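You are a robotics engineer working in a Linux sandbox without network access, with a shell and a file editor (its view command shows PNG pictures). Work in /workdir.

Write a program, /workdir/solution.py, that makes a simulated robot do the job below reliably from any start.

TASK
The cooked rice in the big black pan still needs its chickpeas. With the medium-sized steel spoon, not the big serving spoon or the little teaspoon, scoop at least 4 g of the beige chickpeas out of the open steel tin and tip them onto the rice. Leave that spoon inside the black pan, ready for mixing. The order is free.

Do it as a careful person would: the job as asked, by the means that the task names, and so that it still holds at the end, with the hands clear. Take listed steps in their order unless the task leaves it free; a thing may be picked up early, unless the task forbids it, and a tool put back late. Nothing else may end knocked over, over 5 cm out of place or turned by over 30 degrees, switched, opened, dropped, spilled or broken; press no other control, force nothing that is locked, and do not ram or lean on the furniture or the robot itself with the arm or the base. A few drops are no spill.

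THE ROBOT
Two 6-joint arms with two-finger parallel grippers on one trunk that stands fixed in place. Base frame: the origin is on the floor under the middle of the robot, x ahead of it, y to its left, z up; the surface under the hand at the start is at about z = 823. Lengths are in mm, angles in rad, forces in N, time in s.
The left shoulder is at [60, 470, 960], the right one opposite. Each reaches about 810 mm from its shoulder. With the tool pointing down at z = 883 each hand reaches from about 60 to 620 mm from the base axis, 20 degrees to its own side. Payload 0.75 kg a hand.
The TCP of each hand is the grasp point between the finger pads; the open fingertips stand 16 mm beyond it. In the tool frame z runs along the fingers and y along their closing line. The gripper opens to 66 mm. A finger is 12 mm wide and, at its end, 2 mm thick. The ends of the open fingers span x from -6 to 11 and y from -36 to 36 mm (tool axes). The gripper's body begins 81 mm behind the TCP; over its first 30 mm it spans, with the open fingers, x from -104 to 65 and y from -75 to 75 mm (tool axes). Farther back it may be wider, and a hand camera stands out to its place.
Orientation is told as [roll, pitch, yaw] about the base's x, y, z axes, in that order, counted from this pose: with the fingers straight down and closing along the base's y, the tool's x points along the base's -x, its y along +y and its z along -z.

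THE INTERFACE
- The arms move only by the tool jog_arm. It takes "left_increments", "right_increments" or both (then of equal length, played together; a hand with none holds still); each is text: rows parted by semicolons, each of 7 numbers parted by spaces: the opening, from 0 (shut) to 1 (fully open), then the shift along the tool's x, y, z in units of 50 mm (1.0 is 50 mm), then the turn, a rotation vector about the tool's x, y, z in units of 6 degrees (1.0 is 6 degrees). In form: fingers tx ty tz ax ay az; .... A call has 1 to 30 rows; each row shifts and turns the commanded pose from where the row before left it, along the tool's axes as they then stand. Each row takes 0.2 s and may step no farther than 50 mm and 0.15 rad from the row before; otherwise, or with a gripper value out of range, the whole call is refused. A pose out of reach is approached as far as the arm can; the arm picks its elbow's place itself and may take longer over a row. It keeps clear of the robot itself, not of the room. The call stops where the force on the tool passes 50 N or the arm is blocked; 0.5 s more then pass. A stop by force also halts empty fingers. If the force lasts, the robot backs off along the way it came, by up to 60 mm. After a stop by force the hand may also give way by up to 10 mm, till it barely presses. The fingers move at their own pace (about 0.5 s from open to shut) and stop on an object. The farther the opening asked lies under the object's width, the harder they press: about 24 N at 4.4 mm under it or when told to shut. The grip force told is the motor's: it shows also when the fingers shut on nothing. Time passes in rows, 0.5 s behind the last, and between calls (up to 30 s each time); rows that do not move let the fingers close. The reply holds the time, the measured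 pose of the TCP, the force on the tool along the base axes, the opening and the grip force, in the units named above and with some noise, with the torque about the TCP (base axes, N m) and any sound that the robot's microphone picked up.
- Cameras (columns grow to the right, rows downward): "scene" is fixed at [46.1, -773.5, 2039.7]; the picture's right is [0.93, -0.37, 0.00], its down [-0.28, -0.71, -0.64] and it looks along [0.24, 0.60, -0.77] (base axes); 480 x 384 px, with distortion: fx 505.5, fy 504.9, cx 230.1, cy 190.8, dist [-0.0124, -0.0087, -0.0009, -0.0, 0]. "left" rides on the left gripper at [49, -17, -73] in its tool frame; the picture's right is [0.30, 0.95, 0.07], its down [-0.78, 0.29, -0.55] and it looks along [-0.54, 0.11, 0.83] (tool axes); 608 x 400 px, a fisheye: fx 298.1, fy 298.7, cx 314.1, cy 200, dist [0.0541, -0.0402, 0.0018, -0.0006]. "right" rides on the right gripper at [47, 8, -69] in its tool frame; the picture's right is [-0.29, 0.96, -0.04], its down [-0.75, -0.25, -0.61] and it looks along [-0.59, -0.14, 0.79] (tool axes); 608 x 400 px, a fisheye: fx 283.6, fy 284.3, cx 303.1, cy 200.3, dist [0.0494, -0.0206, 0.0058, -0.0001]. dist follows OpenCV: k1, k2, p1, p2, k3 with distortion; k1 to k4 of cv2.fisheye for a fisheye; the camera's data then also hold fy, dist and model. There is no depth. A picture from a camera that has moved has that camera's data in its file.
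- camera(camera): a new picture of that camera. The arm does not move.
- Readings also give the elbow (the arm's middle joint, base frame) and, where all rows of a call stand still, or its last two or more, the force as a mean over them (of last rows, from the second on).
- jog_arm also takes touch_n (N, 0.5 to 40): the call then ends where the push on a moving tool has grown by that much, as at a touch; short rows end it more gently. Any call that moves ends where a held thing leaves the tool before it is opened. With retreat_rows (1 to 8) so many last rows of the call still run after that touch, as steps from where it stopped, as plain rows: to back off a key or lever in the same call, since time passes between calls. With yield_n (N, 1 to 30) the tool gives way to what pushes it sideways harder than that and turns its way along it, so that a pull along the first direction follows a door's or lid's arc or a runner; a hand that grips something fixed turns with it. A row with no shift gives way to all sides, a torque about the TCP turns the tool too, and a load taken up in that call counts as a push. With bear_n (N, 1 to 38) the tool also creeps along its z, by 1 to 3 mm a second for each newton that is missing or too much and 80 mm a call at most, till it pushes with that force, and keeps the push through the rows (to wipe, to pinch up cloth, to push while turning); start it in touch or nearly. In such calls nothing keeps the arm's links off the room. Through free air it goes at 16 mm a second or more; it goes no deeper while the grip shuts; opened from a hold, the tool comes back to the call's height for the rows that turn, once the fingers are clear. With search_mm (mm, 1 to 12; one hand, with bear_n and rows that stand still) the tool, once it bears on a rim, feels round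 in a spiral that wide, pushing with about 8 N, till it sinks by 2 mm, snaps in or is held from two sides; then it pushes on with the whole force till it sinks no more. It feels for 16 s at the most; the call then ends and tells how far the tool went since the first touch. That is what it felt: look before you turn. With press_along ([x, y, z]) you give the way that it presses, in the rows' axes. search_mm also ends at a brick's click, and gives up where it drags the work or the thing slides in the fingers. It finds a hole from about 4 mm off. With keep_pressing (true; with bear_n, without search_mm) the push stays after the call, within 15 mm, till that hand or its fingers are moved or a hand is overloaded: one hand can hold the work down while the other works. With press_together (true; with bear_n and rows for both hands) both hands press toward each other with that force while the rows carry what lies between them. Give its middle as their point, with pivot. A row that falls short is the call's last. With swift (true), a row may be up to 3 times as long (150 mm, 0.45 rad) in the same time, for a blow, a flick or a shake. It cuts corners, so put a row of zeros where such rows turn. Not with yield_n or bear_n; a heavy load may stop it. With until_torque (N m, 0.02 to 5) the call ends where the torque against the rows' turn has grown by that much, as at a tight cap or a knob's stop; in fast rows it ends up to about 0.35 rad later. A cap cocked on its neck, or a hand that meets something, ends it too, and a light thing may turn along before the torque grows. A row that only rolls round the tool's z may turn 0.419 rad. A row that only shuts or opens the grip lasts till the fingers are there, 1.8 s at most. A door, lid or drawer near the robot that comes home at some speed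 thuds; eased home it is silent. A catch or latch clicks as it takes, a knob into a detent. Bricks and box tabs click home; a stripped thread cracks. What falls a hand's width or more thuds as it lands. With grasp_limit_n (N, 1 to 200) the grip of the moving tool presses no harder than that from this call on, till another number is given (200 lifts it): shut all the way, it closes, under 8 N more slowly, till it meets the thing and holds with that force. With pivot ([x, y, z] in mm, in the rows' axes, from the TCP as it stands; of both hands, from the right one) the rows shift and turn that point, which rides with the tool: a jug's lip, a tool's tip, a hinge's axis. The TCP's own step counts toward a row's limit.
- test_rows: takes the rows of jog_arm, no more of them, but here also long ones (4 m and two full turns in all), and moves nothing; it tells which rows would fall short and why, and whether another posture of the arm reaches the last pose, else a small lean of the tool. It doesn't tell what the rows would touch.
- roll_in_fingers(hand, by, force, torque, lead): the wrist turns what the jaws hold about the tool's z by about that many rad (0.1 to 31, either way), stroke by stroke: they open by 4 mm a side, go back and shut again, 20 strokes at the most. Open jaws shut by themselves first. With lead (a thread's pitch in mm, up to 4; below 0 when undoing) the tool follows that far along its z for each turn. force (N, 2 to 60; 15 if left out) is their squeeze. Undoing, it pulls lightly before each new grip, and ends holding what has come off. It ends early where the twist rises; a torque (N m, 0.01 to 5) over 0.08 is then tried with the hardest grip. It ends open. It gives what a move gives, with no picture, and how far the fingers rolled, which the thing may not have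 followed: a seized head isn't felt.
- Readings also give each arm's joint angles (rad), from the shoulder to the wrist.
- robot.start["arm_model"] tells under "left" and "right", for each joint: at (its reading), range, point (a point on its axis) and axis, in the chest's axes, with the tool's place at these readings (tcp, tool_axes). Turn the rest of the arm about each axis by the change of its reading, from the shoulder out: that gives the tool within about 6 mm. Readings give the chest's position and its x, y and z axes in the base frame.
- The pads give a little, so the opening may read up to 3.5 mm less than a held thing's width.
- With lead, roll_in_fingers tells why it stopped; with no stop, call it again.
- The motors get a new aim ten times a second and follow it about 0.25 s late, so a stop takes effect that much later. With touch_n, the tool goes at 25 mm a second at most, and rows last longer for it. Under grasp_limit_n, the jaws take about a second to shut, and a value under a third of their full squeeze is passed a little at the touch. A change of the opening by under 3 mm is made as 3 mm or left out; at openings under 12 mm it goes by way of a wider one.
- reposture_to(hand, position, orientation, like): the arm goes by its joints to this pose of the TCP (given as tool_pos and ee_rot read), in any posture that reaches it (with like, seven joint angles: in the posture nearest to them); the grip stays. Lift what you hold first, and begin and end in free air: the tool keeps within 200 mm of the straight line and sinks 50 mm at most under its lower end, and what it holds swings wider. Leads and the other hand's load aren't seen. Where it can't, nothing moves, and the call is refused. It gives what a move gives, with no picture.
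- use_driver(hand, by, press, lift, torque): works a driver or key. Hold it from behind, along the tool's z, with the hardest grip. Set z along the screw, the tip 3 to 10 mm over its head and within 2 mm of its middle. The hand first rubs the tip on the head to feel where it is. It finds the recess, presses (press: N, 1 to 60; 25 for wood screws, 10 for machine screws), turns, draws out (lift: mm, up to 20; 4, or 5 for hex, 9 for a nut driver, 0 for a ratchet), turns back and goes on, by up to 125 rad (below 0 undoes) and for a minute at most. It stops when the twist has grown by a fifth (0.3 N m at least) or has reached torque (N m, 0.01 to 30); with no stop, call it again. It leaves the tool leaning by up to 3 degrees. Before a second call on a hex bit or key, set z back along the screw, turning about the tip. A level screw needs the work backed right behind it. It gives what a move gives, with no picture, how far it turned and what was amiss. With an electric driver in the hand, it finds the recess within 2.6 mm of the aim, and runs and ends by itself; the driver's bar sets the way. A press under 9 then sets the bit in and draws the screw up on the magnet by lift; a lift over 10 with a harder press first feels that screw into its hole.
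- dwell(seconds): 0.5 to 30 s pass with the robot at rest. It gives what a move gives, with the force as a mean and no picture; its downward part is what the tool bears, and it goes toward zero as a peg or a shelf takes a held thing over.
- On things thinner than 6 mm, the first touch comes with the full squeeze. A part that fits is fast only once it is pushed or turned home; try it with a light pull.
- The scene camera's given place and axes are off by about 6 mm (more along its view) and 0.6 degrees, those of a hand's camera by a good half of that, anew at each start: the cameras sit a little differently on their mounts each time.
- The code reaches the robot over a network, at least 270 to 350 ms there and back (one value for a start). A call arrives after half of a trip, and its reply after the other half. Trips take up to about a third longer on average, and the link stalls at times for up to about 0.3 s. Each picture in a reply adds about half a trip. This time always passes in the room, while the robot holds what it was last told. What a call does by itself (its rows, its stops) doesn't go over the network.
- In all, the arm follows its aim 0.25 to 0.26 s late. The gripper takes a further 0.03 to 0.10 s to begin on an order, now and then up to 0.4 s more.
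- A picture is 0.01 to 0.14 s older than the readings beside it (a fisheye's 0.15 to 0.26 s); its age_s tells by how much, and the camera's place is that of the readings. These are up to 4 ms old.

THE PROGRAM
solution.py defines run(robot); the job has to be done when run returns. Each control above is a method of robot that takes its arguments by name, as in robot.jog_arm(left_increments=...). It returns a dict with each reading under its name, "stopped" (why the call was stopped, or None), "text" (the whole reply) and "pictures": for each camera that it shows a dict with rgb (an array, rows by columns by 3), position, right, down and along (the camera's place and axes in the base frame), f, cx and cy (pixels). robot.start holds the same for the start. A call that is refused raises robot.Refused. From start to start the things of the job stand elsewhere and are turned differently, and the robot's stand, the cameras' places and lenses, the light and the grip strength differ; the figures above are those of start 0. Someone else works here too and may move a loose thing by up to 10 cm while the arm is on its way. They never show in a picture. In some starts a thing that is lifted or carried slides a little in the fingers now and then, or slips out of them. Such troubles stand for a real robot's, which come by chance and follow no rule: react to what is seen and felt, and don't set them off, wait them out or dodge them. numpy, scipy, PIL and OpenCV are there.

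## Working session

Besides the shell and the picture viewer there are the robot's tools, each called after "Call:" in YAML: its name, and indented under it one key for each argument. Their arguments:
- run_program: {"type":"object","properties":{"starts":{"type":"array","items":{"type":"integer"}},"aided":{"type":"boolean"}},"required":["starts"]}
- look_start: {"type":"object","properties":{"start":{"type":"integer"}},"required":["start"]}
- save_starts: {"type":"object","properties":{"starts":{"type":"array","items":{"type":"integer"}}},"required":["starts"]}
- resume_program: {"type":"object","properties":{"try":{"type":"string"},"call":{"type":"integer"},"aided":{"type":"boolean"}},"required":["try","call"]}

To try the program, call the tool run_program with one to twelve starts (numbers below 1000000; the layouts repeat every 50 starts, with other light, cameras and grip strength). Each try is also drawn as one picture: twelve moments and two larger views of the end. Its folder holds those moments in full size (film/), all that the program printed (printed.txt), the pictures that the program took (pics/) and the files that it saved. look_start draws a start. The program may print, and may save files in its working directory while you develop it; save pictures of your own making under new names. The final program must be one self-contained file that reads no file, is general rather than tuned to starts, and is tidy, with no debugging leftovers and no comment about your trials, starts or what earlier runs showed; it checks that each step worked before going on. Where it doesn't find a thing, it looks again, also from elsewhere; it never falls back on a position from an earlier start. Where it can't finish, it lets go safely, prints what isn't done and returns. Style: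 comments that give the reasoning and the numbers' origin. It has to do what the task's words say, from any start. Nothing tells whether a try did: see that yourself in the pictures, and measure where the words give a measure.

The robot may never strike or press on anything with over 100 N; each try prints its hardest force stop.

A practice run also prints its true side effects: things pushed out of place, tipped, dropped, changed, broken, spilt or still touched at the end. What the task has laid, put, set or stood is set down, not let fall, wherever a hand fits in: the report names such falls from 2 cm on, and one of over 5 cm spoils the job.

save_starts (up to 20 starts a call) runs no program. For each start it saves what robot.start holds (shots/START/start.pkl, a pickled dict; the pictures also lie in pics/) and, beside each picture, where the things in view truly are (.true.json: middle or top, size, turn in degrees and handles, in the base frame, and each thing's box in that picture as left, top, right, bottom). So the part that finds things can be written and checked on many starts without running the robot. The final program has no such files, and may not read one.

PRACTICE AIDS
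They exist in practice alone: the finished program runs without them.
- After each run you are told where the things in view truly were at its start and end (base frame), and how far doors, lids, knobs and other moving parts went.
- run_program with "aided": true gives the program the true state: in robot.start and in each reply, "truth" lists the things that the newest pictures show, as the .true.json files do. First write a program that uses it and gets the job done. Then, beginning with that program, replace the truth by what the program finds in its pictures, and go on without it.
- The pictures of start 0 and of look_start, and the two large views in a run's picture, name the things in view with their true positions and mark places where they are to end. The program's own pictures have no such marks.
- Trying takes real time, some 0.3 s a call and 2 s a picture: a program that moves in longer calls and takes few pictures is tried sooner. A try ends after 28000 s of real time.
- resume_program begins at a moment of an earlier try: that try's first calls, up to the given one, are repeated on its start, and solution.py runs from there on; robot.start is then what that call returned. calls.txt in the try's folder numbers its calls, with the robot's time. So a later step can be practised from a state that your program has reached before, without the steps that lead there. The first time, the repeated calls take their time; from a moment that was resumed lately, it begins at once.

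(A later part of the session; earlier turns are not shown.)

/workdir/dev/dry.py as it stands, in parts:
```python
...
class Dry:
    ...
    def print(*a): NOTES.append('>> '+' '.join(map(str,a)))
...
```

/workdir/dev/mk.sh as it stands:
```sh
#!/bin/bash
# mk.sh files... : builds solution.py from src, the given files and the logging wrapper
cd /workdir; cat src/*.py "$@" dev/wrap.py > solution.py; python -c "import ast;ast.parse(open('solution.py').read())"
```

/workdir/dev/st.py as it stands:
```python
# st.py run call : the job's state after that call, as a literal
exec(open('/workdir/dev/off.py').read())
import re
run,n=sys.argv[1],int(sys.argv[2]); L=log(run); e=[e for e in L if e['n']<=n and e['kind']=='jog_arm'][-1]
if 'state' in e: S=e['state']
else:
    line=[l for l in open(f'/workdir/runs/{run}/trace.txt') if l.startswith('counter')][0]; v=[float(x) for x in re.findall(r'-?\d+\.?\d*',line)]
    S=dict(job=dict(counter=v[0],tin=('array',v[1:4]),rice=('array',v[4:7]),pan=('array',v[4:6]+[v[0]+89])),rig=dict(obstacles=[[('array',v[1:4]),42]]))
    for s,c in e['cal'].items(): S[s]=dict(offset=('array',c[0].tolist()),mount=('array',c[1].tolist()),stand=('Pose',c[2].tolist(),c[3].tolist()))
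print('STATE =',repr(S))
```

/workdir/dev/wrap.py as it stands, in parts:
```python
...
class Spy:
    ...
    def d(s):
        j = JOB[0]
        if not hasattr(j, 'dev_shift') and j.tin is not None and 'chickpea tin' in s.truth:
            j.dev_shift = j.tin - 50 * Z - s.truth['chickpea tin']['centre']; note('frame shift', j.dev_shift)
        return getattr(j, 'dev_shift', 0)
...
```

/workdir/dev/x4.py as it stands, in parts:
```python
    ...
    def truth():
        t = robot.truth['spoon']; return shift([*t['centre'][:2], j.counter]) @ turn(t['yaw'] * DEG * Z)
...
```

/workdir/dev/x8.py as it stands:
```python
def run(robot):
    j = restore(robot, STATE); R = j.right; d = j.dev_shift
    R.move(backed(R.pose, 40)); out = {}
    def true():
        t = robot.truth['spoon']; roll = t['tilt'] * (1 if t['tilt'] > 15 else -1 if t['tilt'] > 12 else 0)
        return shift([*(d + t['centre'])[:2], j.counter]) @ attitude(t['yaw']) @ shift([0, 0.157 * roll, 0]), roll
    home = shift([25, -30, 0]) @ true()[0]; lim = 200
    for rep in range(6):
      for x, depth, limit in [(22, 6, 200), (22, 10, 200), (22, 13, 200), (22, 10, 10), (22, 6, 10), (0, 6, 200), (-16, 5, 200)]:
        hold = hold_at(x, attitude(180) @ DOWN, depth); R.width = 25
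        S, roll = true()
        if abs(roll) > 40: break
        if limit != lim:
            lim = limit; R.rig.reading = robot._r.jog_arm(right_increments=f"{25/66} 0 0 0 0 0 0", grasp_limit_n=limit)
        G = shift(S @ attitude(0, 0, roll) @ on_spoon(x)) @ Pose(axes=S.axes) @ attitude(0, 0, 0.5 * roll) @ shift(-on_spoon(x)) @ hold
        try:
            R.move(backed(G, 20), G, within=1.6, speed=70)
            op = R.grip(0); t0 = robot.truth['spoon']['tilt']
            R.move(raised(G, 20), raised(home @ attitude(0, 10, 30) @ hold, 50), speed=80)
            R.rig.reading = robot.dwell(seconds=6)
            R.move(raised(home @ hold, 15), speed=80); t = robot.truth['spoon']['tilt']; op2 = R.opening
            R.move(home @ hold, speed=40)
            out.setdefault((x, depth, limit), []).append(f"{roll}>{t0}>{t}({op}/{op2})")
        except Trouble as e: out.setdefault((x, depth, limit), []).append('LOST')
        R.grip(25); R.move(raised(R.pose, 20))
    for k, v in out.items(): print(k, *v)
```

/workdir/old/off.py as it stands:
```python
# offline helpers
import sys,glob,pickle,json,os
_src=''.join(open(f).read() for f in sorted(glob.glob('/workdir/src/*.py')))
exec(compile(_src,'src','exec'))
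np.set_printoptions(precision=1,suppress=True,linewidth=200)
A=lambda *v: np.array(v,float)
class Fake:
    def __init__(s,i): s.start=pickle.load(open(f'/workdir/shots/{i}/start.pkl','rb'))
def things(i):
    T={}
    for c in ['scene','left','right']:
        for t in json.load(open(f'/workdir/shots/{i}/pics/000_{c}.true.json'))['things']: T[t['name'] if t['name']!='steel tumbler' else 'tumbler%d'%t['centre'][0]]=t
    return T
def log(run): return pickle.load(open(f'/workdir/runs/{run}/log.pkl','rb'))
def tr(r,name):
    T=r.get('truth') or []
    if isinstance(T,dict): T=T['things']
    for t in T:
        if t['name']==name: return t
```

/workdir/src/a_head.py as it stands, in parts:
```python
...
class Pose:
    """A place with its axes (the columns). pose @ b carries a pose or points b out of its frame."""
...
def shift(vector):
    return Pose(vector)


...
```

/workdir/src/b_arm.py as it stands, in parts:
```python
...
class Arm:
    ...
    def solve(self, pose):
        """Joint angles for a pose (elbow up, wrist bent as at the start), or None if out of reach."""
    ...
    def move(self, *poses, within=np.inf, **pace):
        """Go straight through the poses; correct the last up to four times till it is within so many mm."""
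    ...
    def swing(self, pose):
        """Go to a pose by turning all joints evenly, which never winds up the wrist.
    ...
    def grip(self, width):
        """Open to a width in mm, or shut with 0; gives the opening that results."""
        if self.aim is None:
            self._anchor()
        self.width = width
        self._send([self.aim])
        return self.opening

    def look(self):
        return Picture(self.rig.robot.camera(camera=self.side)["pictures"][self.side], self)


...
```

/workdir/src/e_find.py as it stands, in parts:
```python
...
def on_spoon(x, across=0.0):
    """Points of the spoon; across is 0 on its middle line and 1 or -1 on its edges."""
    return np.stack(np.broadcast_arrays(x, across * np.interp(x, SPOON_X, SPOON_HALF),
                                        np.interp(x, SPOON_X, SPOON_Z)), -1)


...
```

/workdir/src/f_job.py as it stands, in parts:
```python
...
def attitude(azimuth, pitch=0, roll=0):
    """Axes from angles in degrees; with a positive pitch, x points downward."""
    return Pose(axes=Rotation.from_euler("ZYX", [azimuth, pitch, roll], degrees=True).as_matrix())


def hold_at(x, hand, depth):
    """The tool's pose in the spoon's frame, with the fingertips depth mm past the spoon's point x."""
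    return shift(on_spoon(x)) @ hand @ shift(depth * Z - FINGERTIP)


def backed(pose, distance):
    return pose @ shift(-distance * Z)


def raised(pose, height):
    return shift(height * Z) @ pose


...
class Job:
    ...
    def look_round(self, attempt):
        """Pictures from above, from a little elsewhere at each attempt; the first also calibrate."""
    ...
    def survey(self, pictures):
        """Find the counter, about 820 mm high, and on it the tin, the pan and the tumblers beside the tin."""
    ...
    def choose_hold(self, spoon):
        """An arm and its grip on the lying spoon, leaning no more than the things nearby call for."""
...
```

Call:
resume_program:
  try: "042_start73"
  call: 54
  aided: true

```text
start 73: the program ran to its end; ended at 1099 s after 427 calls; force stops 0; side effects: the hand isn't clear of dessert spoon; picture: runs/043_start73/film.png
truly, at the start (base frame, mm): spoon middle [453.0, -209.0, 832.0], turned -143.0 degrees; chickpea tin middle [456.0, -71.0, 873.0], turned 101.0 degrees; black cooking pan middle [609.0, 253.0, 880.0], turned -90.0 degrees
truly, at the end (base frame, mm): spoon middle [478.0, -239.0, 832.0], turned -145.0 degrees; chickpea tin middle [456.0, -71.0, 873.0], turned 101.0 degrees; black cooking pan middle [609.0, 253.0, 880.0], turned -90.0 degrees; steel tumbler middle [671.0, -198.0, 869.0], turned -96.0 degrees; teaspoon middle [664.0, -337.0, 828.0], turned -96.0 degrees; steel rice spoon middle [545.0, -443.0, 835.0], turned -68.0 degrees; steel tumbler middle [694.0, -72.0, 869.0], turned -61.0 degrees; lemon middle [749.0, -320.0, 845.0], turned -122.0 degrees; jaggery bowl middle [846.0, -233.0, 841.0], turned -114.0 degrees; rice tin middle [903.0, -87.0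, 873.0], turned -53.0 degrees; rice tin lid middle [903.0, -87.0, 918.0], turned -53.0 degrees
truly, parts that move: left pot cupboard door turns from 0 (shut) to 108 (open) degrees: 0 at the start, 0 to 0 on the way, 0 at the end
(22, 6, 200) LOST LOST 0>3>3(5.2/5.2) 0>2>2(5.2/5.2) 17>23>15(5.2/5.2) 0>4>4(4.9/4.9)
(22, 10, 200) 17>11>22(3.6/3.4) 17>14>6(3.9/3.9) 0>0>1(3.9/3.9) 0>1>1(3.9/3.6) 17>13>4(5.2/5.2) 0>1>1(3.9/3.9)
(22, 13, 200) -14>17>13(3.4/3.4) 0>1>1(2.9/2.9) 0>1>1(3.1/3.1) 0>0>4(3.4/3.9) 0>1>1(3.4/3.1) 0>3>4(3.4/3.4)
(22, 10, 10) -14>14>8(5.5/5.5) 0>8>7(5.7/5.7) 0>6>6(3.9/3.9) 0>5>7(4.2/3.4) 0>2>3(4.4/4.4) 0>4>7(5.2/4.2)
(22, 6, 10) -14>16>10(5.5/5.5) -14>8>1(5.7/5.7) 0>6>5(5.7/5.7) 0>10>7(5.5/5.5) 0>0>0(5.7/5.7) 17>11>2(5.7/5.7)
(0, 6, 200) -14>9>3(6.0/6.0) LOST 0>6>6(6.0/6.0) 0>5>5(6.0/6.0) 0>8>8(6.0/6.0) 0>4>4(5.7/5.7)
(-16, 5, 200) 0>2>1(7.3/7.3) 17>17>8(7.3/7.3) 0>3>3(7.5/7.5) LOST 0>4>4(7.3/7.3) 0>7>8(7.0/7.0)
```

```bash
cd /workdir; python - <<'E'
s=open('dev/x8.py').read()
s=s.replace("for rep in range(6):","rng = np.random.default_rng(1)\n    for rep in range(14):")
s=s.replace("[(22, 6, 200), (22, 10, 200), (22, 13, 200), (22, 10, 10), (22, 6, 10), (0, 6, 200), (-16, 5, 200)]","[(22, 8, 200), (22, 10, 200), (22, 12, 200), (22, 14, 200), (22, 16, 200), (22, 12, 12), (10, 12, 200)]")
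s=s.replace("attitude(0, 0, 0.5 * roll) @ shift(-on_spoon(x)) @ hold","attitude(0, 0, 0.5 * roll + rng.normal() * 6) @ shift(-on_spoon(x) + [rng.normal() * 3, rng.normal(), 0]) @ hold")
s=s.replace("seconds=6","seconds=4").replace('''f"{roll}>{t0}>{t}({op}/{op2})"''','''f"{'r' if roll else ''}{t}({op})"''')
open('dev/x8.py','w').write(s)
E
dev/mk.sh /tmp/st.py dev/x8.py
```

```text
(no output)
```

Call:
resume_program:
  try: "042_start73"
  call: 54
  aided: true

```text
start 73: the program ran to its end; ended at 2221 s after 983 calls; force stops 0; side effects: the hand isn't clear of dessert spoon; picture: runs/044_start73/film.png
truly, at the start (base frame, mm): spoon middle [453.0, -209.0, 832.0], turned -143.0 degrees; chickpea tin middle [456.0, -71.0, 873.0], turned 101.0 degrees; black cooking pan middle [609.0, 253.0, 880.0], turned -90.0 degrees
truly, at the end (base frame, mm): spoon middle [473.0, -230.0, 832.0], turned -168.0 degrees; chickpea tin middle [456.0, -71.0, 873.0], turned 101.0 degrees; black cooking pan middle [609.0, 253.0, 880.0], turned -90.0 degrees; steel tumbler middle [671.0, -198.0, 869.0], turned -96.0 degrees; teaspoon middle [664.0, -337.0, 828.0], turned -96.0 degrees; steel rice spoon middle [545.0, -443.0, 835.0], turned -68.0 degrees; steel tumbler middle [694.0, -72.0, 869.0], turned -61.0 degrees; jaggery bowl middle [846.0, -233.0, 841.0], turned -114.0 degrees
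truly, parts that move: left pot cupboard door turns from 0 (shut) to 108 (open) degrees: 0 at the start, 0 to 0 on the way, 0 at the end; large burner knob turns from 0 (shut) to 180 (open) degrees: 0 at the start, 0 to 0 on the way, 0 at the end
(22, 8, 200) 4(5.7) 5(5.7) LOST 93(0.0) 6(5.7) LOST 5(5.2) r1(5.2) 10(4.9) 4(4.9) 3(5.2) 4(5.2) 5(4.9) r3(5.2)
(22, 10, 200) 4(4.2) r90(0.0) 13(3.9) r9(4.2) 87(4.7) 10(3.9) 5(5.2) 10(4.9) 13(3.6) 4(4.9) 5(5.2) 5(3.6) r9(3.9) 90(0.0)
(22, 12, 200) 0(3.6) r9(3.6) r2(3.6) 4(4.2) r13(3.4) 4(3.4) 8(3.9) r2(3.1) 17(3.9) 6(3.9) 1(3.4) r86(3.1) r8(3.1) r8(3.6)
(22, 14, 200) 5(3.4) r89(2.9) 7(3.4) 5(3.4) 9(3.6) 1(2.9) 91(0.0) 5(3.4) r11(3.1) 20(3.1) 8(3.1) 6(3.1) 22(3.1) 6(3.4)
(22, 16, 200) 10(2.6) 11(3.1) 17(2.6) 7(2.6) 6(3.1) 10(2.6) 9(2.6) 6(2.9) 87(2.9) r10(2.6) r86(2.3) 2(2.6) r86(0.0) 91(2.3)
(22, 12, 12) r4(3.6) r87(3.4) r5(3.6) 86(4.4) 87(3.4) r10(3.4) 7(3.9) 1(3.4) r19(3.1) 11(3.9) 4(3.6) 9(4.2) 13(5.5) 9(3.9)
(10, 12, 200) 7(3.9) 5(4.2) 7(3.4) 4(4.7) r7(3.4) r87(0.0) r86(0.0) 1(3.1) 97(4.2) 7(3.9) 2(4.4) 2(4.2) r91(0.0) 88(3.6)
```

```bash
cd /workdir; cat > dev/x9.py <<'E'

def side_look(R, pose):
    if R.solve(pose) is not None:
        R.swing(pose); R.look()
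def run(robot):
    j = Job(robot); R = j.right; j.survey(j.look_round(0)); d = robot.d(); out = []
    def true():
        t = robot.truth['spoon']; roll = t['tilt'] * (1 if t['tilt'] > 15 else -1 if t['tilt'] > 12 else 0)
        return shift([*(d + t['centre'])[:2], j.counter]) @ attitude(t['yaw']) @ shift([0, 0.157 * roll, 0]), roll
    home = true()[0]; base = j.choose_hold(home)[1]; hold = hold_at(22, Pose(axes=base.axes), 12)
    for k, (yaw, r) in enumerate([(15, 20), (-15, -20), (0, 20), (10, -20), (-10, 0), (0, 0)]):
        S, roll = true(); out.append(roll); R.width = 20
        for side in (-90, 90): side_look(R, S @ shift(side * Y) @ backed(hold, 130) @ shift(20 * X))
        if k == 5 or abs(roll) > 40: break
        G = S @ attitude(0, 0, roll) @ hold; R.width = 25
        try:
            R.swing(raised(G, 120)); R.move(backed(G, 20), G, within=1.8, speed=100); R.grip(0)
            P = home @ attitude(yaw, 0, r) @ hold
            R.move(raised(G, 15), raised(P, 15), P, speed=60)
        except Trouble: pass
        R.grip(25); R.move(raised(R.pose, 110))
    print(out)
E
dev/mk.sh dev/x9.py
```

```text
(no output)
```

Call:
run_program:
  starts: [73,74,83,60,71,78]
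  aided: true

```text
start 73: the program ran to its end; ended at 225 s after 110 calls; force stops 0; side effects: none; picture: runs/045_start73/film.png
truly, at the start (base frame, mm): spoon middle [453.0, -209.0, 832.0], turned -143.0 degrees; chickpea tin middle [456.0, -71.0, 873.0], turned 101.0 degrees; black cooking pan middle [609.0, 253.0, 880.0], turned -90.0 degrees
truly, at the end (base frame, mm): spoon middle [450.0, -209.0, 832.0], turned -154.0 degrees; chickpea tin middle [456.0, -71.0, 873.0], turned 101.0 degrees; black cooking pan middle [609.0, 253.0, 880.0], turned -90.0 degrees; steel rice spoon middle [545.0, -443.0, 835.0], turned -68.0 degrees; teaspoon middle [664.0, -337.0, 828.0], turned -96.0 degrees; steel tumbler middle [671.0, -198.0, 869.0], turned -96.0 degrees; steel tumbler middle [694.0, -72.0, 869.0], turned -61.0 degrees; large burner knob middle [679.0, -601.0, 869.0], turned to 0.0 degrees (shut 0.0, open 180.0); lump of jaggery middle [819.0, -232.0, 839.0], turned -88.0 degrees; tea pan middle [389.0, -747.0, 872.0], turned -96.0 degrees; lump of jaggery middle [845.0, -260.0, 842.0], turned -101.0 degrees; jaggery bowl middle [846.0, -233.0, 841.0], turned -114.0 degrees; lump of jaggery middle [847.0, -207.0, 839.0], turned -99.0 degrees; lump of jaggery middle [873.0, -233.0, 839.0], turned -102.0 degrees
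truly, parts that move: large burner knob turns from 0 (shut) to 180 (open) degrees: 0 at the start, 0 to 0 on the way, 0 at the end; left pot cupboard door turns from 0 (shut) to 108 (open) degrees: 0 at the start, 0 to 0 on the way, 0 at the end
[0, 17, 0, -14, 17, 0]

start 74: the program ran to its end; ended at 206 s after 108 calls; force stops 4, the hardest at 61 N; side effects: none; picture: runs/045_start74/film.png
truly, at the start (base frame, mm): spoon middle [381.0, -128.0, 820.0], turned -92.0 degrees; chickpea tin middle [518.0, -149.0, 861.0], turned -129.0 degrees; black cooking pan middle [479.0, 181.0, 868.0], turned -165.0 degrees; steel tumbler middle [647.0, -140.0, 857.0], turned -59.0 degrees
truly, at the end (base frame, mm): spoon middle [384.0, -128.0, 820.0], turned -77.0 degrees; chickpea tin middle [524.0, -141.0, 861.0], turned -129.0 degrees; black cooking pan middle [479.0, 181.0, 868.0], turned -165.0 degrees; steel tumbler middle [647.0, -140.0, 857.0], turned -59.0 degrees; steel tumbler middle [617.0, -270.0, 857.0], turned -108.0 degrees; lump of jaggery middle [776.0, -215.0, 828.0], turned -20.0 degrees; teaspoon middle [635.0, -402.0, 816.0], turned -90.0 degrees; sponge middle [377.0, 609.0, 828.0]; jaggery bowl middle [802.0, -220.0, 829.0], turned -34.0 degrees; lump of jaggery middle [796.0, -247.0, 829.0], turned -8.0 degrees; lump of jaggery middle [807.0, -194.0, 826.0], turned -22.0 degrees; lump of jaggery middle [828.0, -227.0, 831.0], turned -21.0 degrees; steel rice spoon middle [572.0, -476.0, 823.0], turned -62.0 degrees; rice tin lid middle [903.0, -136.0, 907.0], turned -134.0 degrees; rice tin middle [903.0, -136.0, 861.0], turned -134.0 degrees; dish brush middle [360.0, 803.0, 831.0], turned -84.0 degrees
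truly, parts that move: top left drawer unit drawer slides from 0 (shut) to 475 (open) mm: 0 at the start, 0 to 0 on the way, 0 at the end; rice cooker heat dial turns from 210 (shut) to 0 (open) degrees: 210 at the start, 210 to 210 on the way, 210 at the end; left pot cupboard door turns from 0 (shut) to 108 (open) degrees: 0 at the start, 0 to 0 on the way, 0 at the end
[0, -14, -14, -14, -14, -14]

start 83: the program ran to its end; ended at 223 s after 108 calls; force stops 0; side effects: none; picture: runs/045_start83/film.png
truly, at the start (base frame, mm): spoon middle [504.0, -192.0, 826.0], turned -168.0 degrees; chickpea tin middle [434.0, -24.0, 867.0], turned -177.0 degrees; black cooking pan middle [431.0, 267.0, 874.0], turned -96.0 degrees; steel tumbler middle [630.0, -62.0, 863.0], turned -47.0 degrees
truly, at the end (base frame, mm): spoon middle [504.0, -191.0, 826.0], turned -179.0 degrees; chickpea tin middle [434.0, -24.0, 867.0], turned -177.0 degrees; black cooking pan middle [431.0, 267.0, 874.0], turned -96.0 degrees; steel tumbler middle [658.0, -177.0, 863.0], turned -88.0 degrees; teaspoon middle [671.0, -315.0, 822.0], turned -88.0 degrees; steel tumbler middle [630.0, -62.0, 863.0], turned -47.0 degrees; steel rice spoon middle [624.0, -474.0, 829.0], turned -60.0 degrees; lemon middle [743.0, -239.0, 838.0], turned -44.0 degrees; sponge middle [384.0, 688.0, 833.0]; lump of jaggery middle [800.0, -123.0, 834.0], turned -106.0 degrees; lump of jaggery middle [816.0, -157.0, 835.0], turned -119.0 degrees; piece of ginger middle [838.0, -247.0, 826.0], turned -63.0 degrees; large burner knob middle [723.0, -575.0, 863.0], turned to 0.0 degrees (shut 0.0, open 180.0); jaggery bowl middle [826.0, -132.0, 835.0], turned -132.0 degrees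; lump of jaggery middle [835.0, -107.0, 834.0], turned -117.0 degrees; lump of jaggery middle [851.0, -140.0, 833.0], turned -120.0 degrees
truly, parts that move: large burner knob turns from 0 (shut) to 180 (open) degrees: 0 at the start, 0 to 0 on the way, 0 at the end; left pot cupboard door turns from 0 (shut) to 108 (open) degrees: 0 at the start, 0 to 0 on the way, 0 at the end
[0, -14, -14, 0, 17, 0]

start 60: the program ran to its end; ended at 186 s after 91 calls; force stops 0; side effects: none; picture: runs/045_start60/film.png
truly, at the start (base frame, mm): spoon middle [331.0, -268.0, 823.0], turned 17.0 degrees; chickpea tin middle [460.0, -95.0, 864.0], turned -39.0 degrees; black cooking pan middle [421.0, 196.0, 870.0], turned -94.0 degrees; steel tumbler middle [572.0, -72.0, 860.0], turned -94.0 degrees; steel tumbler middle [564.0, -176.0, 860.0], turned -70.0 degrees
truly, at the end (base frame, mm): spoon middle [331.0, -271.0, 823.0], turned 1.0 degrees; chickpea tin middle [460.0, -95.0, 864.0], turned -39.0 degrees; black cooking pan middle [421.0, 196.0, 870.0], turned -94.0 degrees; steel tumbler middle [564.0, -176.0, 860.0], turned -70.0 degrees; steel tumbler middle [572.0, -72.0, 860.0], turned -94.0 degrees; teaspoon middle [592.0, -351.0, 819.0], turned -91.0 degrees; steel rice spoon middle [486.0, -458.0, 826.0], turned -115.0 degrees; lemon middle [655.0, -368.0, 836.0], turned -78.0 degrees; sponge middle [361.0, 667.0, 830.0]; jaggery bowl middle [767.0, -253.0, 832.0], turned -129.0 degrees
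truly, parts that move: rice cooker heat dial turns from 210 (shut) to 0 (open) degrees: 210 at the start, 210 to 210 on the way, 210 at the end; top left drawer unit drawer slides from 0 (shut) to 475 (open) mm: 0 at the start, 0 to 0 on the way, 0 at the end; left pot cupboard door turns from 0 (shut) to 108 (open) degrees: 0 at the start, 0 to 0 on the way, 0 at the end
[0, 0, 17, 17, 17, 17]

start 71: the program ran to its end; ended at 219 s after 106 calls; force stops 0; side effects: none; picture: runs/045_start71/film.png
truly, at the start (base frame, mm): spoon middle [303.0, -296.0, 837.0], turned -11.0 degrees; chickpea tin middle [393.0, -191.0, 879.0], turned -97.0 degrees; black cooking pan middle [487.0, 95.0, 885.0], turned 88.0 degrees; sponge middle [410.0, 579.0, 845.0]; chickpea tin lid middle [647.0, 387.0, 837.0], turned -94.0 degrees; dish brush middle [414.0, 775.0, 848.0], turned -90.0 degrees; steel tumbler middle [604.0, -177.0, 875.0], turned -66.0 degrees; dish cloth middle [636.0, 631.0, 830.0], its own corners [[529.0, 759.0, 830.0], [508.0, 533.0, 831.0], [736.0, 510.0, 830.0], [757.0, 735.0, 830.0]], 100% lying open; steel tumbler middle [620.0, -300.0, 875.0], turned -130.0 degrees
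truly, at the end (base frame, mm): spoon middle [307.0, -294.0, 837.0], turned -21.0 degrees; chickpea tin middle [404.0, -187.0, 879.0], turned -96.0 degrees; black cooking pan middle [487.0, 95.0, 885.0], turned 88.0 degrees; steel tumbler middle [604.0, -177.0, 875.0], turned -66.0 degrees; steel tumbler middle [620.0, -300.0, 875.0], turned -130.0 degrees; sponge middle [410.0, 579.0, 845.0]; lump of jaggery middle [735.0, -279.0, 845.0], turned -115.0 degrees; lump of jaggery middle [745.0, -316.0, 846.0], turned -128.0 degrees; dish brush middle [414.0, 775.0, 848.0], turned -90.0 degrees; jaggery bowl middle [759.0, -293.0, 846.0], turned -141.0 degrees; lump of jaggery middle [772.0, -269.0, 846.0], turned -127.0 degrees; steel rice spoon middle [529.0, -579.0, 840.0], turned -78.0 degrees
truly, parts that move: rice cooker heat dial turns from 210 (shut) to 0 (open) degrees: 210 at the start, 210 to 210 on the way, 210 at the end; top left drawer unit drawer slides from 0 (shut) to 475 (open) mm: 0 at the start, 0 to 0 on the way, 0 at the end; left pot cupboard door turns from 0 (shut) to 108 (open) degrees: 0 at the start, 0 to 0 on the way, 0 at the end
[0, 0, 17, 0, 0, 0]

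start 78: the program ran to its end; ended at 208 s after 103 calls; force stops 2, the hardest at 55 N; side effects: none; picture: runs/045_start78/film.png
truly, at the start (base frame, mm): spoon middle [462.0, -300.0, 828.0], turned 94.0 degrees; chickpea tin middle [346.0, -126.0, 869.0], turned -132.0 degrees; black cooking pan middle [517.0, 138.0, 875.0], turned 176.0 degrees; steel tumbler middle [590.0, -265.0, 865.0], turned -100.0 degrees; steel tumbler middle [621.0, -140.0, 865.0], turned -118.0 degrees
truly, at the end (base frame, mm): spoon middle [460.0, -299.0, 828.0], turned 83.0 degrees; chickpea tin middle [346.0, -126.0, 869.0], turned -132.0 degrees; black cooking pan middle [517.0, 138.0, 875.0], turned 176.0 degrees; steel tumbler middle [604.0, -246.0, 865.0], turned -101.0 degrees; steel tumbler middle [621.0, -140.0, 865.0], turned -118.0 degrees; sponge middle [346.0, 597.0, 835.0]; teaspoon middle [648.0, -402.0, 824.0], turned -87.0 degrees; lump of jaggery middle [699.0, -251.0, 835.0], turned -38.0 degrees; lump of jaggery middle [709.0, -288.0, 835.0], turned -26.0 degrees; steel rice spoon middle [555.0, -520.0, 831.0], turned -97.0 degrees; jaggery bowl middle [722.0, -264.0, 837.0], turned -52.0 degrees; lump of jaggery middle [735.0, -241.0, 834.0], turned -40.0 degrees; lump of jaggery middle [745.0, -278.0, 838.0], turned -39.0 degrees; lemon middle [713.0, -416.0, 841.0], turned -70.0 degrees; dish brush middle [326.0, 791.0, 839.0], turned -83.0 degrees
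truly, parts that move: rice cooker heat dial turns from 210 (shut) to 0 (open) degrees: 210 at the start, 210 to 210 on the way, 210 at the end; top left drawer unit drawer slides from 0 (shut) to 475 (open) mm: 0 at the start, 0 to 0 on the way, 0 at the end
[0, 17, 17, 17, 17, 0]
```

```bash
cd /workdir && ls && ls src dev && cat dev/mk.sh && wc -l src/* && cat src/a_head.py src/b_arm.py
```

```text
dev
old
pics
runs
shots
solution.py
src
start0
tab.py
dev:
back.py
base0.py
base1.py
bowl.py
cal1.py
cal2.py
cal3.py
cal4.py
cal5.py
cal6.py
close.py
close2.py
down.py
dry.py
dry.sh
e1.py
e2.py
e3.py
e4.py
e5.py
e6.py
e7.py
e8.py
e9.py
fit1.py
fr.py
fr2.py
fr3.py
fs.py
fs2.py
fs3.py
gen_views.py
heap.py
inhand.py
inj.py
mk.sh
mont.py
off.py
own.py
own2.py
own3.py
pics.py
res.py
rev.py
rev2.py
roll.py
s.sh
sc.py
side.py
st.py
t.sh
v33.py
when.py
wrap.py
x1.py
x2.py
x3.py
x4.py
x5.py
x6.py
x7.py
x8.py
x9.py

src:
a_head.py
b_arm.py
c_picture.py
d_calib.py
e_find.py
f_job.py
#!/bin/bash
# mk.sh files... : builds solution.py from src, the given files and the logging wrapper
cd /workdir; cat src/*.py "$@" dev/wrap.py > solution.py; python -c "import ast;ast.parse(open('solution.py').read())"
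   84 src/a_head.py
  266 src/b_arm.py
   66 src/c_picture.py
   70 src/d_calib.py
  213 src/e_find.py
  398 src/f_job.py
 1097 total
"""Scoop chickpeas from the tin onto the rice and leave the spoon in the pan.

The tin is narrow and deep, so the spoon has to be held like a pen, by the flat faces of its
handle. Off the counter it can only be taken by its edges. Hence the steps:
1. Both hands look round. The pictures tell the errors of the joint readings and where things are.
2. The right hand picks the spoon up, lets the left hand hold it, and takes it anew by its faces.
3. It scoops and tips spoonfuls onto the rice till enough chickpeas are seen there.
4. The left hand, which is nearer to the pan, takes the spoon over and lays it on the rice.
Lengths are in mm and angles in rad.
"""
import itertools

import cv2
import numpy as np
from scipy import ndimage, optimize
from scipy.spatial import KDTree
from scipy.spatial.transform import Rotation

DEG = np.pi / 180
X, Y, Z = np.eye(3)


class Trouble(Exception):
    """A step did not work out; the text says what was seen or felt."""


# ---------------------------------------------------------------- geometry

class Pose:
    """A place with its axes (the columns). pose @ b carries a pose or points b out of its frame."""

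    def __init__(self, at=(0, 0, 0), axes=np.eye(3)):
        self.at, self.axes = np.array(at, float), axes
        self.x, self.y, self.z = axes.T

    def __matmul__(self, other):
        if isinstance(other, Pose):
            return Pose(self @ other.at, self.axes @ other.axes)
        return self.at + other @ self.axes.T

    @property
    def inverse(self):
        return Pose(-self.at @ self.axes, self.axes.T)

    def turn_to(self, other):
        """Rotation vector, in this pose's axes, that leads to the other's axes."""
        return Rotation.from_matrix(self.axes.T @ other.axes).as_rotvec()

    def toward(self, other, share):
        return Pose(self.at + (other.at - self.at) * share, self.axes) @ turn(self.turn_to(other) * share)


def shift(vector):
    return Pose(vector)


def turn(vector):
    return Pose(axes=Rotation.from_rotvec(vector).as_matrix())


def pointing(along, closing):
    """A hand with its fingers pointing along one direction and closing along another."""
    return Pose(axes=np.array([np.cross(closing, along), closing, along]).T)


def heading(azimuth):
    return np.stack([np.cos(azimuth), np.sin(azimuth), 0 * azimuth], -1)


def azimuth_of(v):
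    return np.arctan2(v[1], v[0])


def norm(v):
    return np.linalg.norm(v, axis=-1)


def grid(half_x, half_y, step):
    """A 2-D array of points round the origin in the plane z = 0; x grows along the first index."""
    x, y = np.meshgrid(*(step * np.arange(-(h // step), h // step + 1) for h in (half_x, half_y)), indexing="ij")
    return np.stack([x, y, 0.0 * x], -1)


DOWN = pointing(-Z, Y)  # the hand at roll = pitch = yaw = 0


# -------------------------------------------------------------------- arms

# Link lengths, the upper arm's built-in bend and the joint ranges, from robot.start["arm_model"].
UPPER_ARM, FOREARM, HAND, BEND = 305.9, 300.0, 199.8, 0.1959
JOINT_RANGE = np.array([[-3.05, 3.05], [-1.81, 1.22], [0.04, 3.10], [-3.05, 3.05], [-1.83, 2.19], [-3.05, 3.05]])
WRIST_TO_TOOL = pointing(X, Y)
# By how much each joint sags from its command, and trails it from friction: a constant part (rad)
# and a part for each mm of lever that the arm's weight has on it. Both are fitted to the readings.
SAG = np.array([[0, 3.4, 5.6, 0, 0, 0], [0, 0.0305, 0, 0.052, 0.030, 0]]) / 1000
FRICTION = np.array([[3.5, 9.5, 8, 4, 4, 4.5], [0, 0.0144, 0, 0, 0.014, 0]]) / 1000
FULL_OPENING = 66.0
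# Corners of the shut finger on the +y side, in tool axes: a wedge that ends 16 mm beyond the TCP.
FINGER = np.array([[-3, 0, 16], [9, 0, 16], [9, 3, 16], [-30, 6, -55], [30, 6, -55], [-30, 28, -55], [30, 28, -55]])
FINGERTIP = np.array([3.0, 0, 16])
# The hand as boxes in tool axes, each by two opposite corners.
HAND_BOXES = [((-8, -20, -10), (10, 20, 10)), ((-20, -32, -33), (20, 32, -32)),  # half-open fingers
              ((-28, -42, -68), (28, 42, -55)), ((-25, -76, -98), (20, 76, -68)),  # their roots and their rail
              ((35, -35, -100), (68, 35, -58)), ((-115, -30, -138), (-30, 30, -90)),  # camera and motor
              ((-32, -32, -235), (32, 32, -98))]  # wrist
HAND_POINTS = np.array([point for low, high in HAND_BOXES for point in itertools.product(
    *(np.linspace(a, b, int((b - a) / 22) + 2) for a, b in zip(low, high)))])
PALM_POINTS = HAND_POINTS[HAND_POINTS[:, 2] < -50]  # without the fingers, which are meant to come close


class Arm:
    """One arm, steered in joint space.

    Each joint reads off by a constant angle, and the arm's foot and camera sit a little off their
    given places; calibrate() finds all that. Each joint also sags, and sticks until its command is
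    some way ahead of it, so it is commanded ahead by that much for the way it is turning.
    """

    def __init__(self, rig, side):
        self.rig, self.side = rig, side
        self.shoulder = np.array([60.0, 470.0 if side == "left" else -470.0, 960.0])
        self.set_errors(np.zeros(17))
        self.width = self.opening
        self.hold = None  # the tool's pose in the spoon's frame, while this hand has the spoon
        self.aim = None  # the joint angles of the robot's commanded pose, while that is known
        self.way = np.zeros(6)  # how each joint turned last: 1 up, -1 down

    def set_errors(self, errors):
        """Six joint offsets, the camera's shift and turn (tool axes), the foot's shift and two tilts."""
        self.offset, self.mount = errors[:6], errors[6:12]
        self.stand = shift(self.shoulder + errors[12:15]) @ turn([*errors[15:], 0]) @ shift(-self.shoulder)

    @property
    def opening(self):
        return self.rig.reading[self.side + "_opening"]

    @property
    def read_joints(self):
        """The six moving joints; the third reading is a dummy, and the left arm counts mirrored."""
        q = np.delete(self.rig.reading[self.side + "_joint angles"], 2)
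        return q * [-1, 1, 1, -1, 1, -1] if self.side == "left" else q

    @property
    def joints(self):
        return self.read_joints + self.offset

    @property
    def pose(self):
        return self.forward(self.joints)

    @property
    def spoon(self):
        """Where the spoon that this hand holds is."""
        return self.pose @ self.hold.inverse

    @property
    def other(self):
        return self.rig.left if self is self.rig.right else self.rig.right

    def forward(self, q):
        return self.stand @ self.nominal(q)

    def nominal(self, q):
        """The tool's pose at these joint angles as the robot itself reckons it."""
        upper, fore = q[1] + BEND, q[1] + q[2]
        wrist = (heading(q[0]) * (UPPER_ARM * np.sin(upper) + FOREARM * np.sin(fore))
                 + Z * (UPPER_ARM * np.cos(upper) + FOREARM * np.cos(fore)))
        axes = Rotation.from_euler("ZY", [q[0], fore - np.pi / 2]) * Rotation.from_euler("XYX", q[3:])
        return Pose(self.shoulder + wrist, axes.as_matrix()) @ WRIST_TO_TOOL @ shift(HAND * Z)

    def solve(self, pose):
        """Joint angles for a pose (elbow up, wrist bent as at the start), or None if out of reach."""
        pose = self.stand.inverse @ pose
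        wrist = pose.at - HAND * pose.z - self.shoulder
        d = norm(wrist)
        if not 100 < d < UPPER_ARM + FOREARM - 4:
            return None
        upper = np.arccos(wrist[2] / d) - np.arccos((UPPER_ARM**2 + d**2 - FOREARM**2) / (2 * UPPER_ARM * d))
        fore = upper + np.pi - np.arccos((UPPER_ARM**2 + FOREARM**2 - d**2) / (2 * UPPER_ARM * FOREARM))
        forearm = Rotation.from_euler("ZY", [azimuth_of(wrist), fore - np.pi / 2]).as_matrix()
        m = forearm.T @ pose.axes @ WRIST_TO_TOOL.axes.T
        q = np.array([azimuth_of(wrist), upper - BEND, fore - upper + BEND, np.arctan2(m[1, 0], -m[2, 0]),
                      np.arccos(np.clip(m[0, 0], -1, 1)), np.arctan2(m[0, 1], m[0, 2])])
        return q if self.allows(q) else None

    def allows(self, q):
        """0.05 rad is left for commanding ahead; a straighter elbow or wrist would jerk or whirl round."""
        read = q - self.offset
        inside = np.all(read > JOINT_RANGE[:, 0] + 0.05) and np.all(read < JOINT_RANGE[:, 1] - 0.05)
        return inside and q[2] > BEND + 0.23 and min(q[4], read[4]) > 0.2

    def at_ease(self, *poses):
        """Whether the poses can be reached with some centimetres and degrees to spare."""
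        return all(q is not None and q[2] > 0.7 and q[4] > 0.35 and np.all(abs(q) < JOINT_RANGE[:, 1] - 0.15)
                   for q in map(self.solve, poses))

    def plan(self, poses, start=None):
        """Joint path along straight lines through the poses, or None if a part is out of reach."""
        if start is None:
            path = [self.solve(poses[0])]
        else:
            path, poses = [start], [self.forward(start), *poses]
        for a, b in zip(poses, poses[1:]):
            n = int(max(norm(b.at - a.at) / 15, norm(a.turn_to(b)) / 0.06)) + 1
            path += [self.solve(a.toward(b, (i + 1) / n)) for i in range(n)]
        if any(q is None for q in path) or np.abs(np.diff(path, axis=0)).max(initial=0) > 0.6:
            return None

    def _sag_and_friction(self, q):
        levers = -optimize.approx_fprime(q, lambda q: UPPER_ARM * np.cos(q[1] + BEND) + self.nominal(q).at[2], 1e-5)
        return SAG[0] + SAG[1] * levers, FRICTION[0] + FRICTION[1] * abs(levers)

    def _anchor(self):
        """Rows count from the commanded pose, which no reading tells; so set it, to where the arm is."""
        self.aim, self.way = self.read_joints, np.zeros(6)
        aim = self.aim - self._sag_and_friction(self.joints)[0]
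        pose = self.nominal(aim)
        try:
            self.rig.reading = self.rig.robot.reposture_to(
                hand=self.side, position=pose.at.tolist(), like=list(self.rig.reading[self.side + "_joint angles"]),
                orientation=Rotation.from_matrix((pose @ DOWN.inverse).axes).as_euler("xyz").tolist())
            self.aim = aim
        except self.rig.robot.Refused:
            pass  # the readings are within about a centimetre of the command

    def _send(self, aims):
        """Command these joint angles in turn, by jog_arm rows within its 50 mm and 0.15 rad."""
        poses, rows = [self.nominal(q) for q in (self.aim, *aims)], []
        for a, b in zip(poses, poses[1:]):
            step, spin = b.at - a.at, a.turn_to(b)
            n = int(max(norm(step) / 49, norm(spin) / 0.148)) + 1
            rows += [(min(self.width / FULL_OPENING, 1), *(step @ a.toward(b, i / n).axes / n / 50),
                      *(spin / n / (6 * DEG))) for i in range(n)]
        self.aim = aims[-1]
        for i in range(0, len(rows), 30):
            text = ";".join(" ".join(f"{value:.6f}" for value in row) for row in rows[i:i + 30])
            reply = self.rig.reading = self.rig.robot.jog_arm(**{self.side + "_increments": text})
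            if reply["stopped"] or "out of reach" in reply["text"]:
                self.rig.left.aim = self.rig.right.aim = None
                if "left the tool" in str(reply["stopped"]):
                    self.hold = None
                raise Trouble(f"the {self.side} arm stopped: {reply['stopped'] or 'out of reach'}")

    def _play(self, path):
        """One row for each joint vector of the path, commanded ahead of sag and friction."""
        if self.aim is None:
            self._anchor()
        reached, aims = self.joints, []
        for q in path:
            # A joint is not reversed for less than 3 mrad (1.5 mm at the tool).
            going = ((q - reached) * self.way > 0) | (abs(q - reached) > 0.003)
            self.way, reached = np.where(going, np.sign(q - reached), self.way), np.where(going, q, reached)
            sag, friction = self._sag_and_friction(q)
            aims.append(reached - self.offset - sag + self.way * friction)
        self._send(aims)

    def follow(self, path, speed=150.0, spin=0.6):
        """Run a joint path at about speed (mm/s) and spin (rad/s), easing in and out of each call."""
        poses = [self.forward(q) for q in path]
        rows = np.cumsum([0] + [max(norm(b.at - a.at) / speed, norm(a.turn_to(b)) / spin) / 0.2 + 1e-6
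                                for a, b in zip(poses, poses[1:])])
        calls = int(rows[-1] / 25) + 1
        n = int(rows[-1] / calls) + 4
        pace = np.minimum(np.minimum(np.arange(n), np.arange(n)[::-1]) + 0.5, 3)
        for call in range(calls):
            at = (call + np.cumsum(pace) / pace.sum()) * rows[-1] / calls
            self._play(np.array([np.interp(at, rows, column) for column in path.T]).T)

    def move(self, *poses, within=np.inf, **pace):
        """Go straight through the poses; correct the last up to four times till it is within so many mm."""
        path = self.plan(poses, self.joints)
        if path is None:
            raise Trouble(f"a move of the {self.side} arm is out of reach")
        self.follow(path, **pace)
        for _ in range(4):
            if norm(self.pose.at - poses[-1].at) <= within:
                break
            # A joint that reverses has to cross its friction first; nine tenths keeps it from overshooting.
            short = path[-1] - self.joints
            way = np.where(abs(short) > 0.0025, np.sign(short), self.way)
            step = short * (short * way > 0) + 0.9 * (way - self.way) * self._sag_and_friction(path[-1])[1]
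            self.way = way
            self._send([self.aim + step] * 2)

    def body(self, q, points=None):
        """Points on the forearm and the hand; by default also on the spoon, if the hand has it."""
        if points is None:
            points = HAND_POINTS if self.hold is None else np.vstack([HAND_POINTS, self.hold.inverse @ OUTLINE])
        pose = self.forward(q)
        elbow = self.shoulder + UPPER_ARM * (heading(q[0]) * np.sin(q[1] + BEND) + Z * np.cos(q[1] + BEND))
        forearm = np.linspace(elbow, pose @ (-HAND * Z), 12)[:, None] + 35 * np.array([X, -X, Y, -Y, Z, -Z])
        return np.vstack([pose @ points, *forearm])

    def swing(self, pose):
        """Go to a pose by turning all joints evenly, which never winds up the wrist.

        Where that would pass within 30 mm of something, ever wider random detours are tried.
        """
        goal = self.solve(pose)
        if goal is None:
            raise Trouble(f"a pose of the {self.side} arm is out of reach")
        other = KDTree(self.other.body(self.other.joints))
        count = int(np.abs(goal - self.joints).max() / 0.06) + 8
        random = np.random.default_rng(0)

        def room(q):
            body = self.body(q)
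            return min(30, self.rig.clearance(body), other.query(body, distance_upper_bound=30)[0].min())

        needed = min(room(self.joints), room(goal)) - 3
        for size in np.linspace(0, 0.4, 200):
            detour = size * (random.normal(size=6) * [0.7, 0.7, 0.5, 1.5, 1, 2] - [0, 0.4, 0.4, 0, 0, 0])  # mostly up
            path = np.linspace(self.joints, goal, count) + np.outer(np.sin(np.linspace(0, np.pi, count)), detour)
            if all((size == 0 or self.allows(q)) and room(q) >= needed for q in path[1:]):
                return self.follow(path, *((200, 0.68) if self.hold is None else (110, 0.45)))
        raise Trouble(f"the {self.side} arm has no free way")

    def park(self):
        """Wait in front of the arm's own shoulder, out of the other arm's way."""
        self.swing(shift([230, self.shoulder[1], 1120]) @ DOWN)

    def grip(self, width):
        """Open to a width in mm, or shut with 0; gives the opening that results."""
        if self.aim is None:
            self._anchor()
        self.width = width
        self._send([self.aim])
        return self.opening

    def look(self):
        return Picture(self.rig.robot.camera(camera=self.side)["pictures"][self.side], self)


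class Rig:
    """The robot with its newest readings, and what it has to keep clear of."""

    def __init__(self, robot):
        self.robot = robot
        self.reading = robot.start
        self.left, self.right = Arm(self, "left"), Arm(self, "right")
        self.obstacles = {}  # upright tubes by name: the middle of the top, the inner and the outer radius

    def clearance(self, points):
        """About how far the nearest of the points is from the nearest obstacle; below 0 if inside."""
        least = np.inf
        for top, inner, outer in self.obstacles.values():
            out = norm((points - top)[:, :2])
            least = min(least, np.max([inner - out, out - outer, points[:, 2] - top[2]], axis=0).min())
        return least
```

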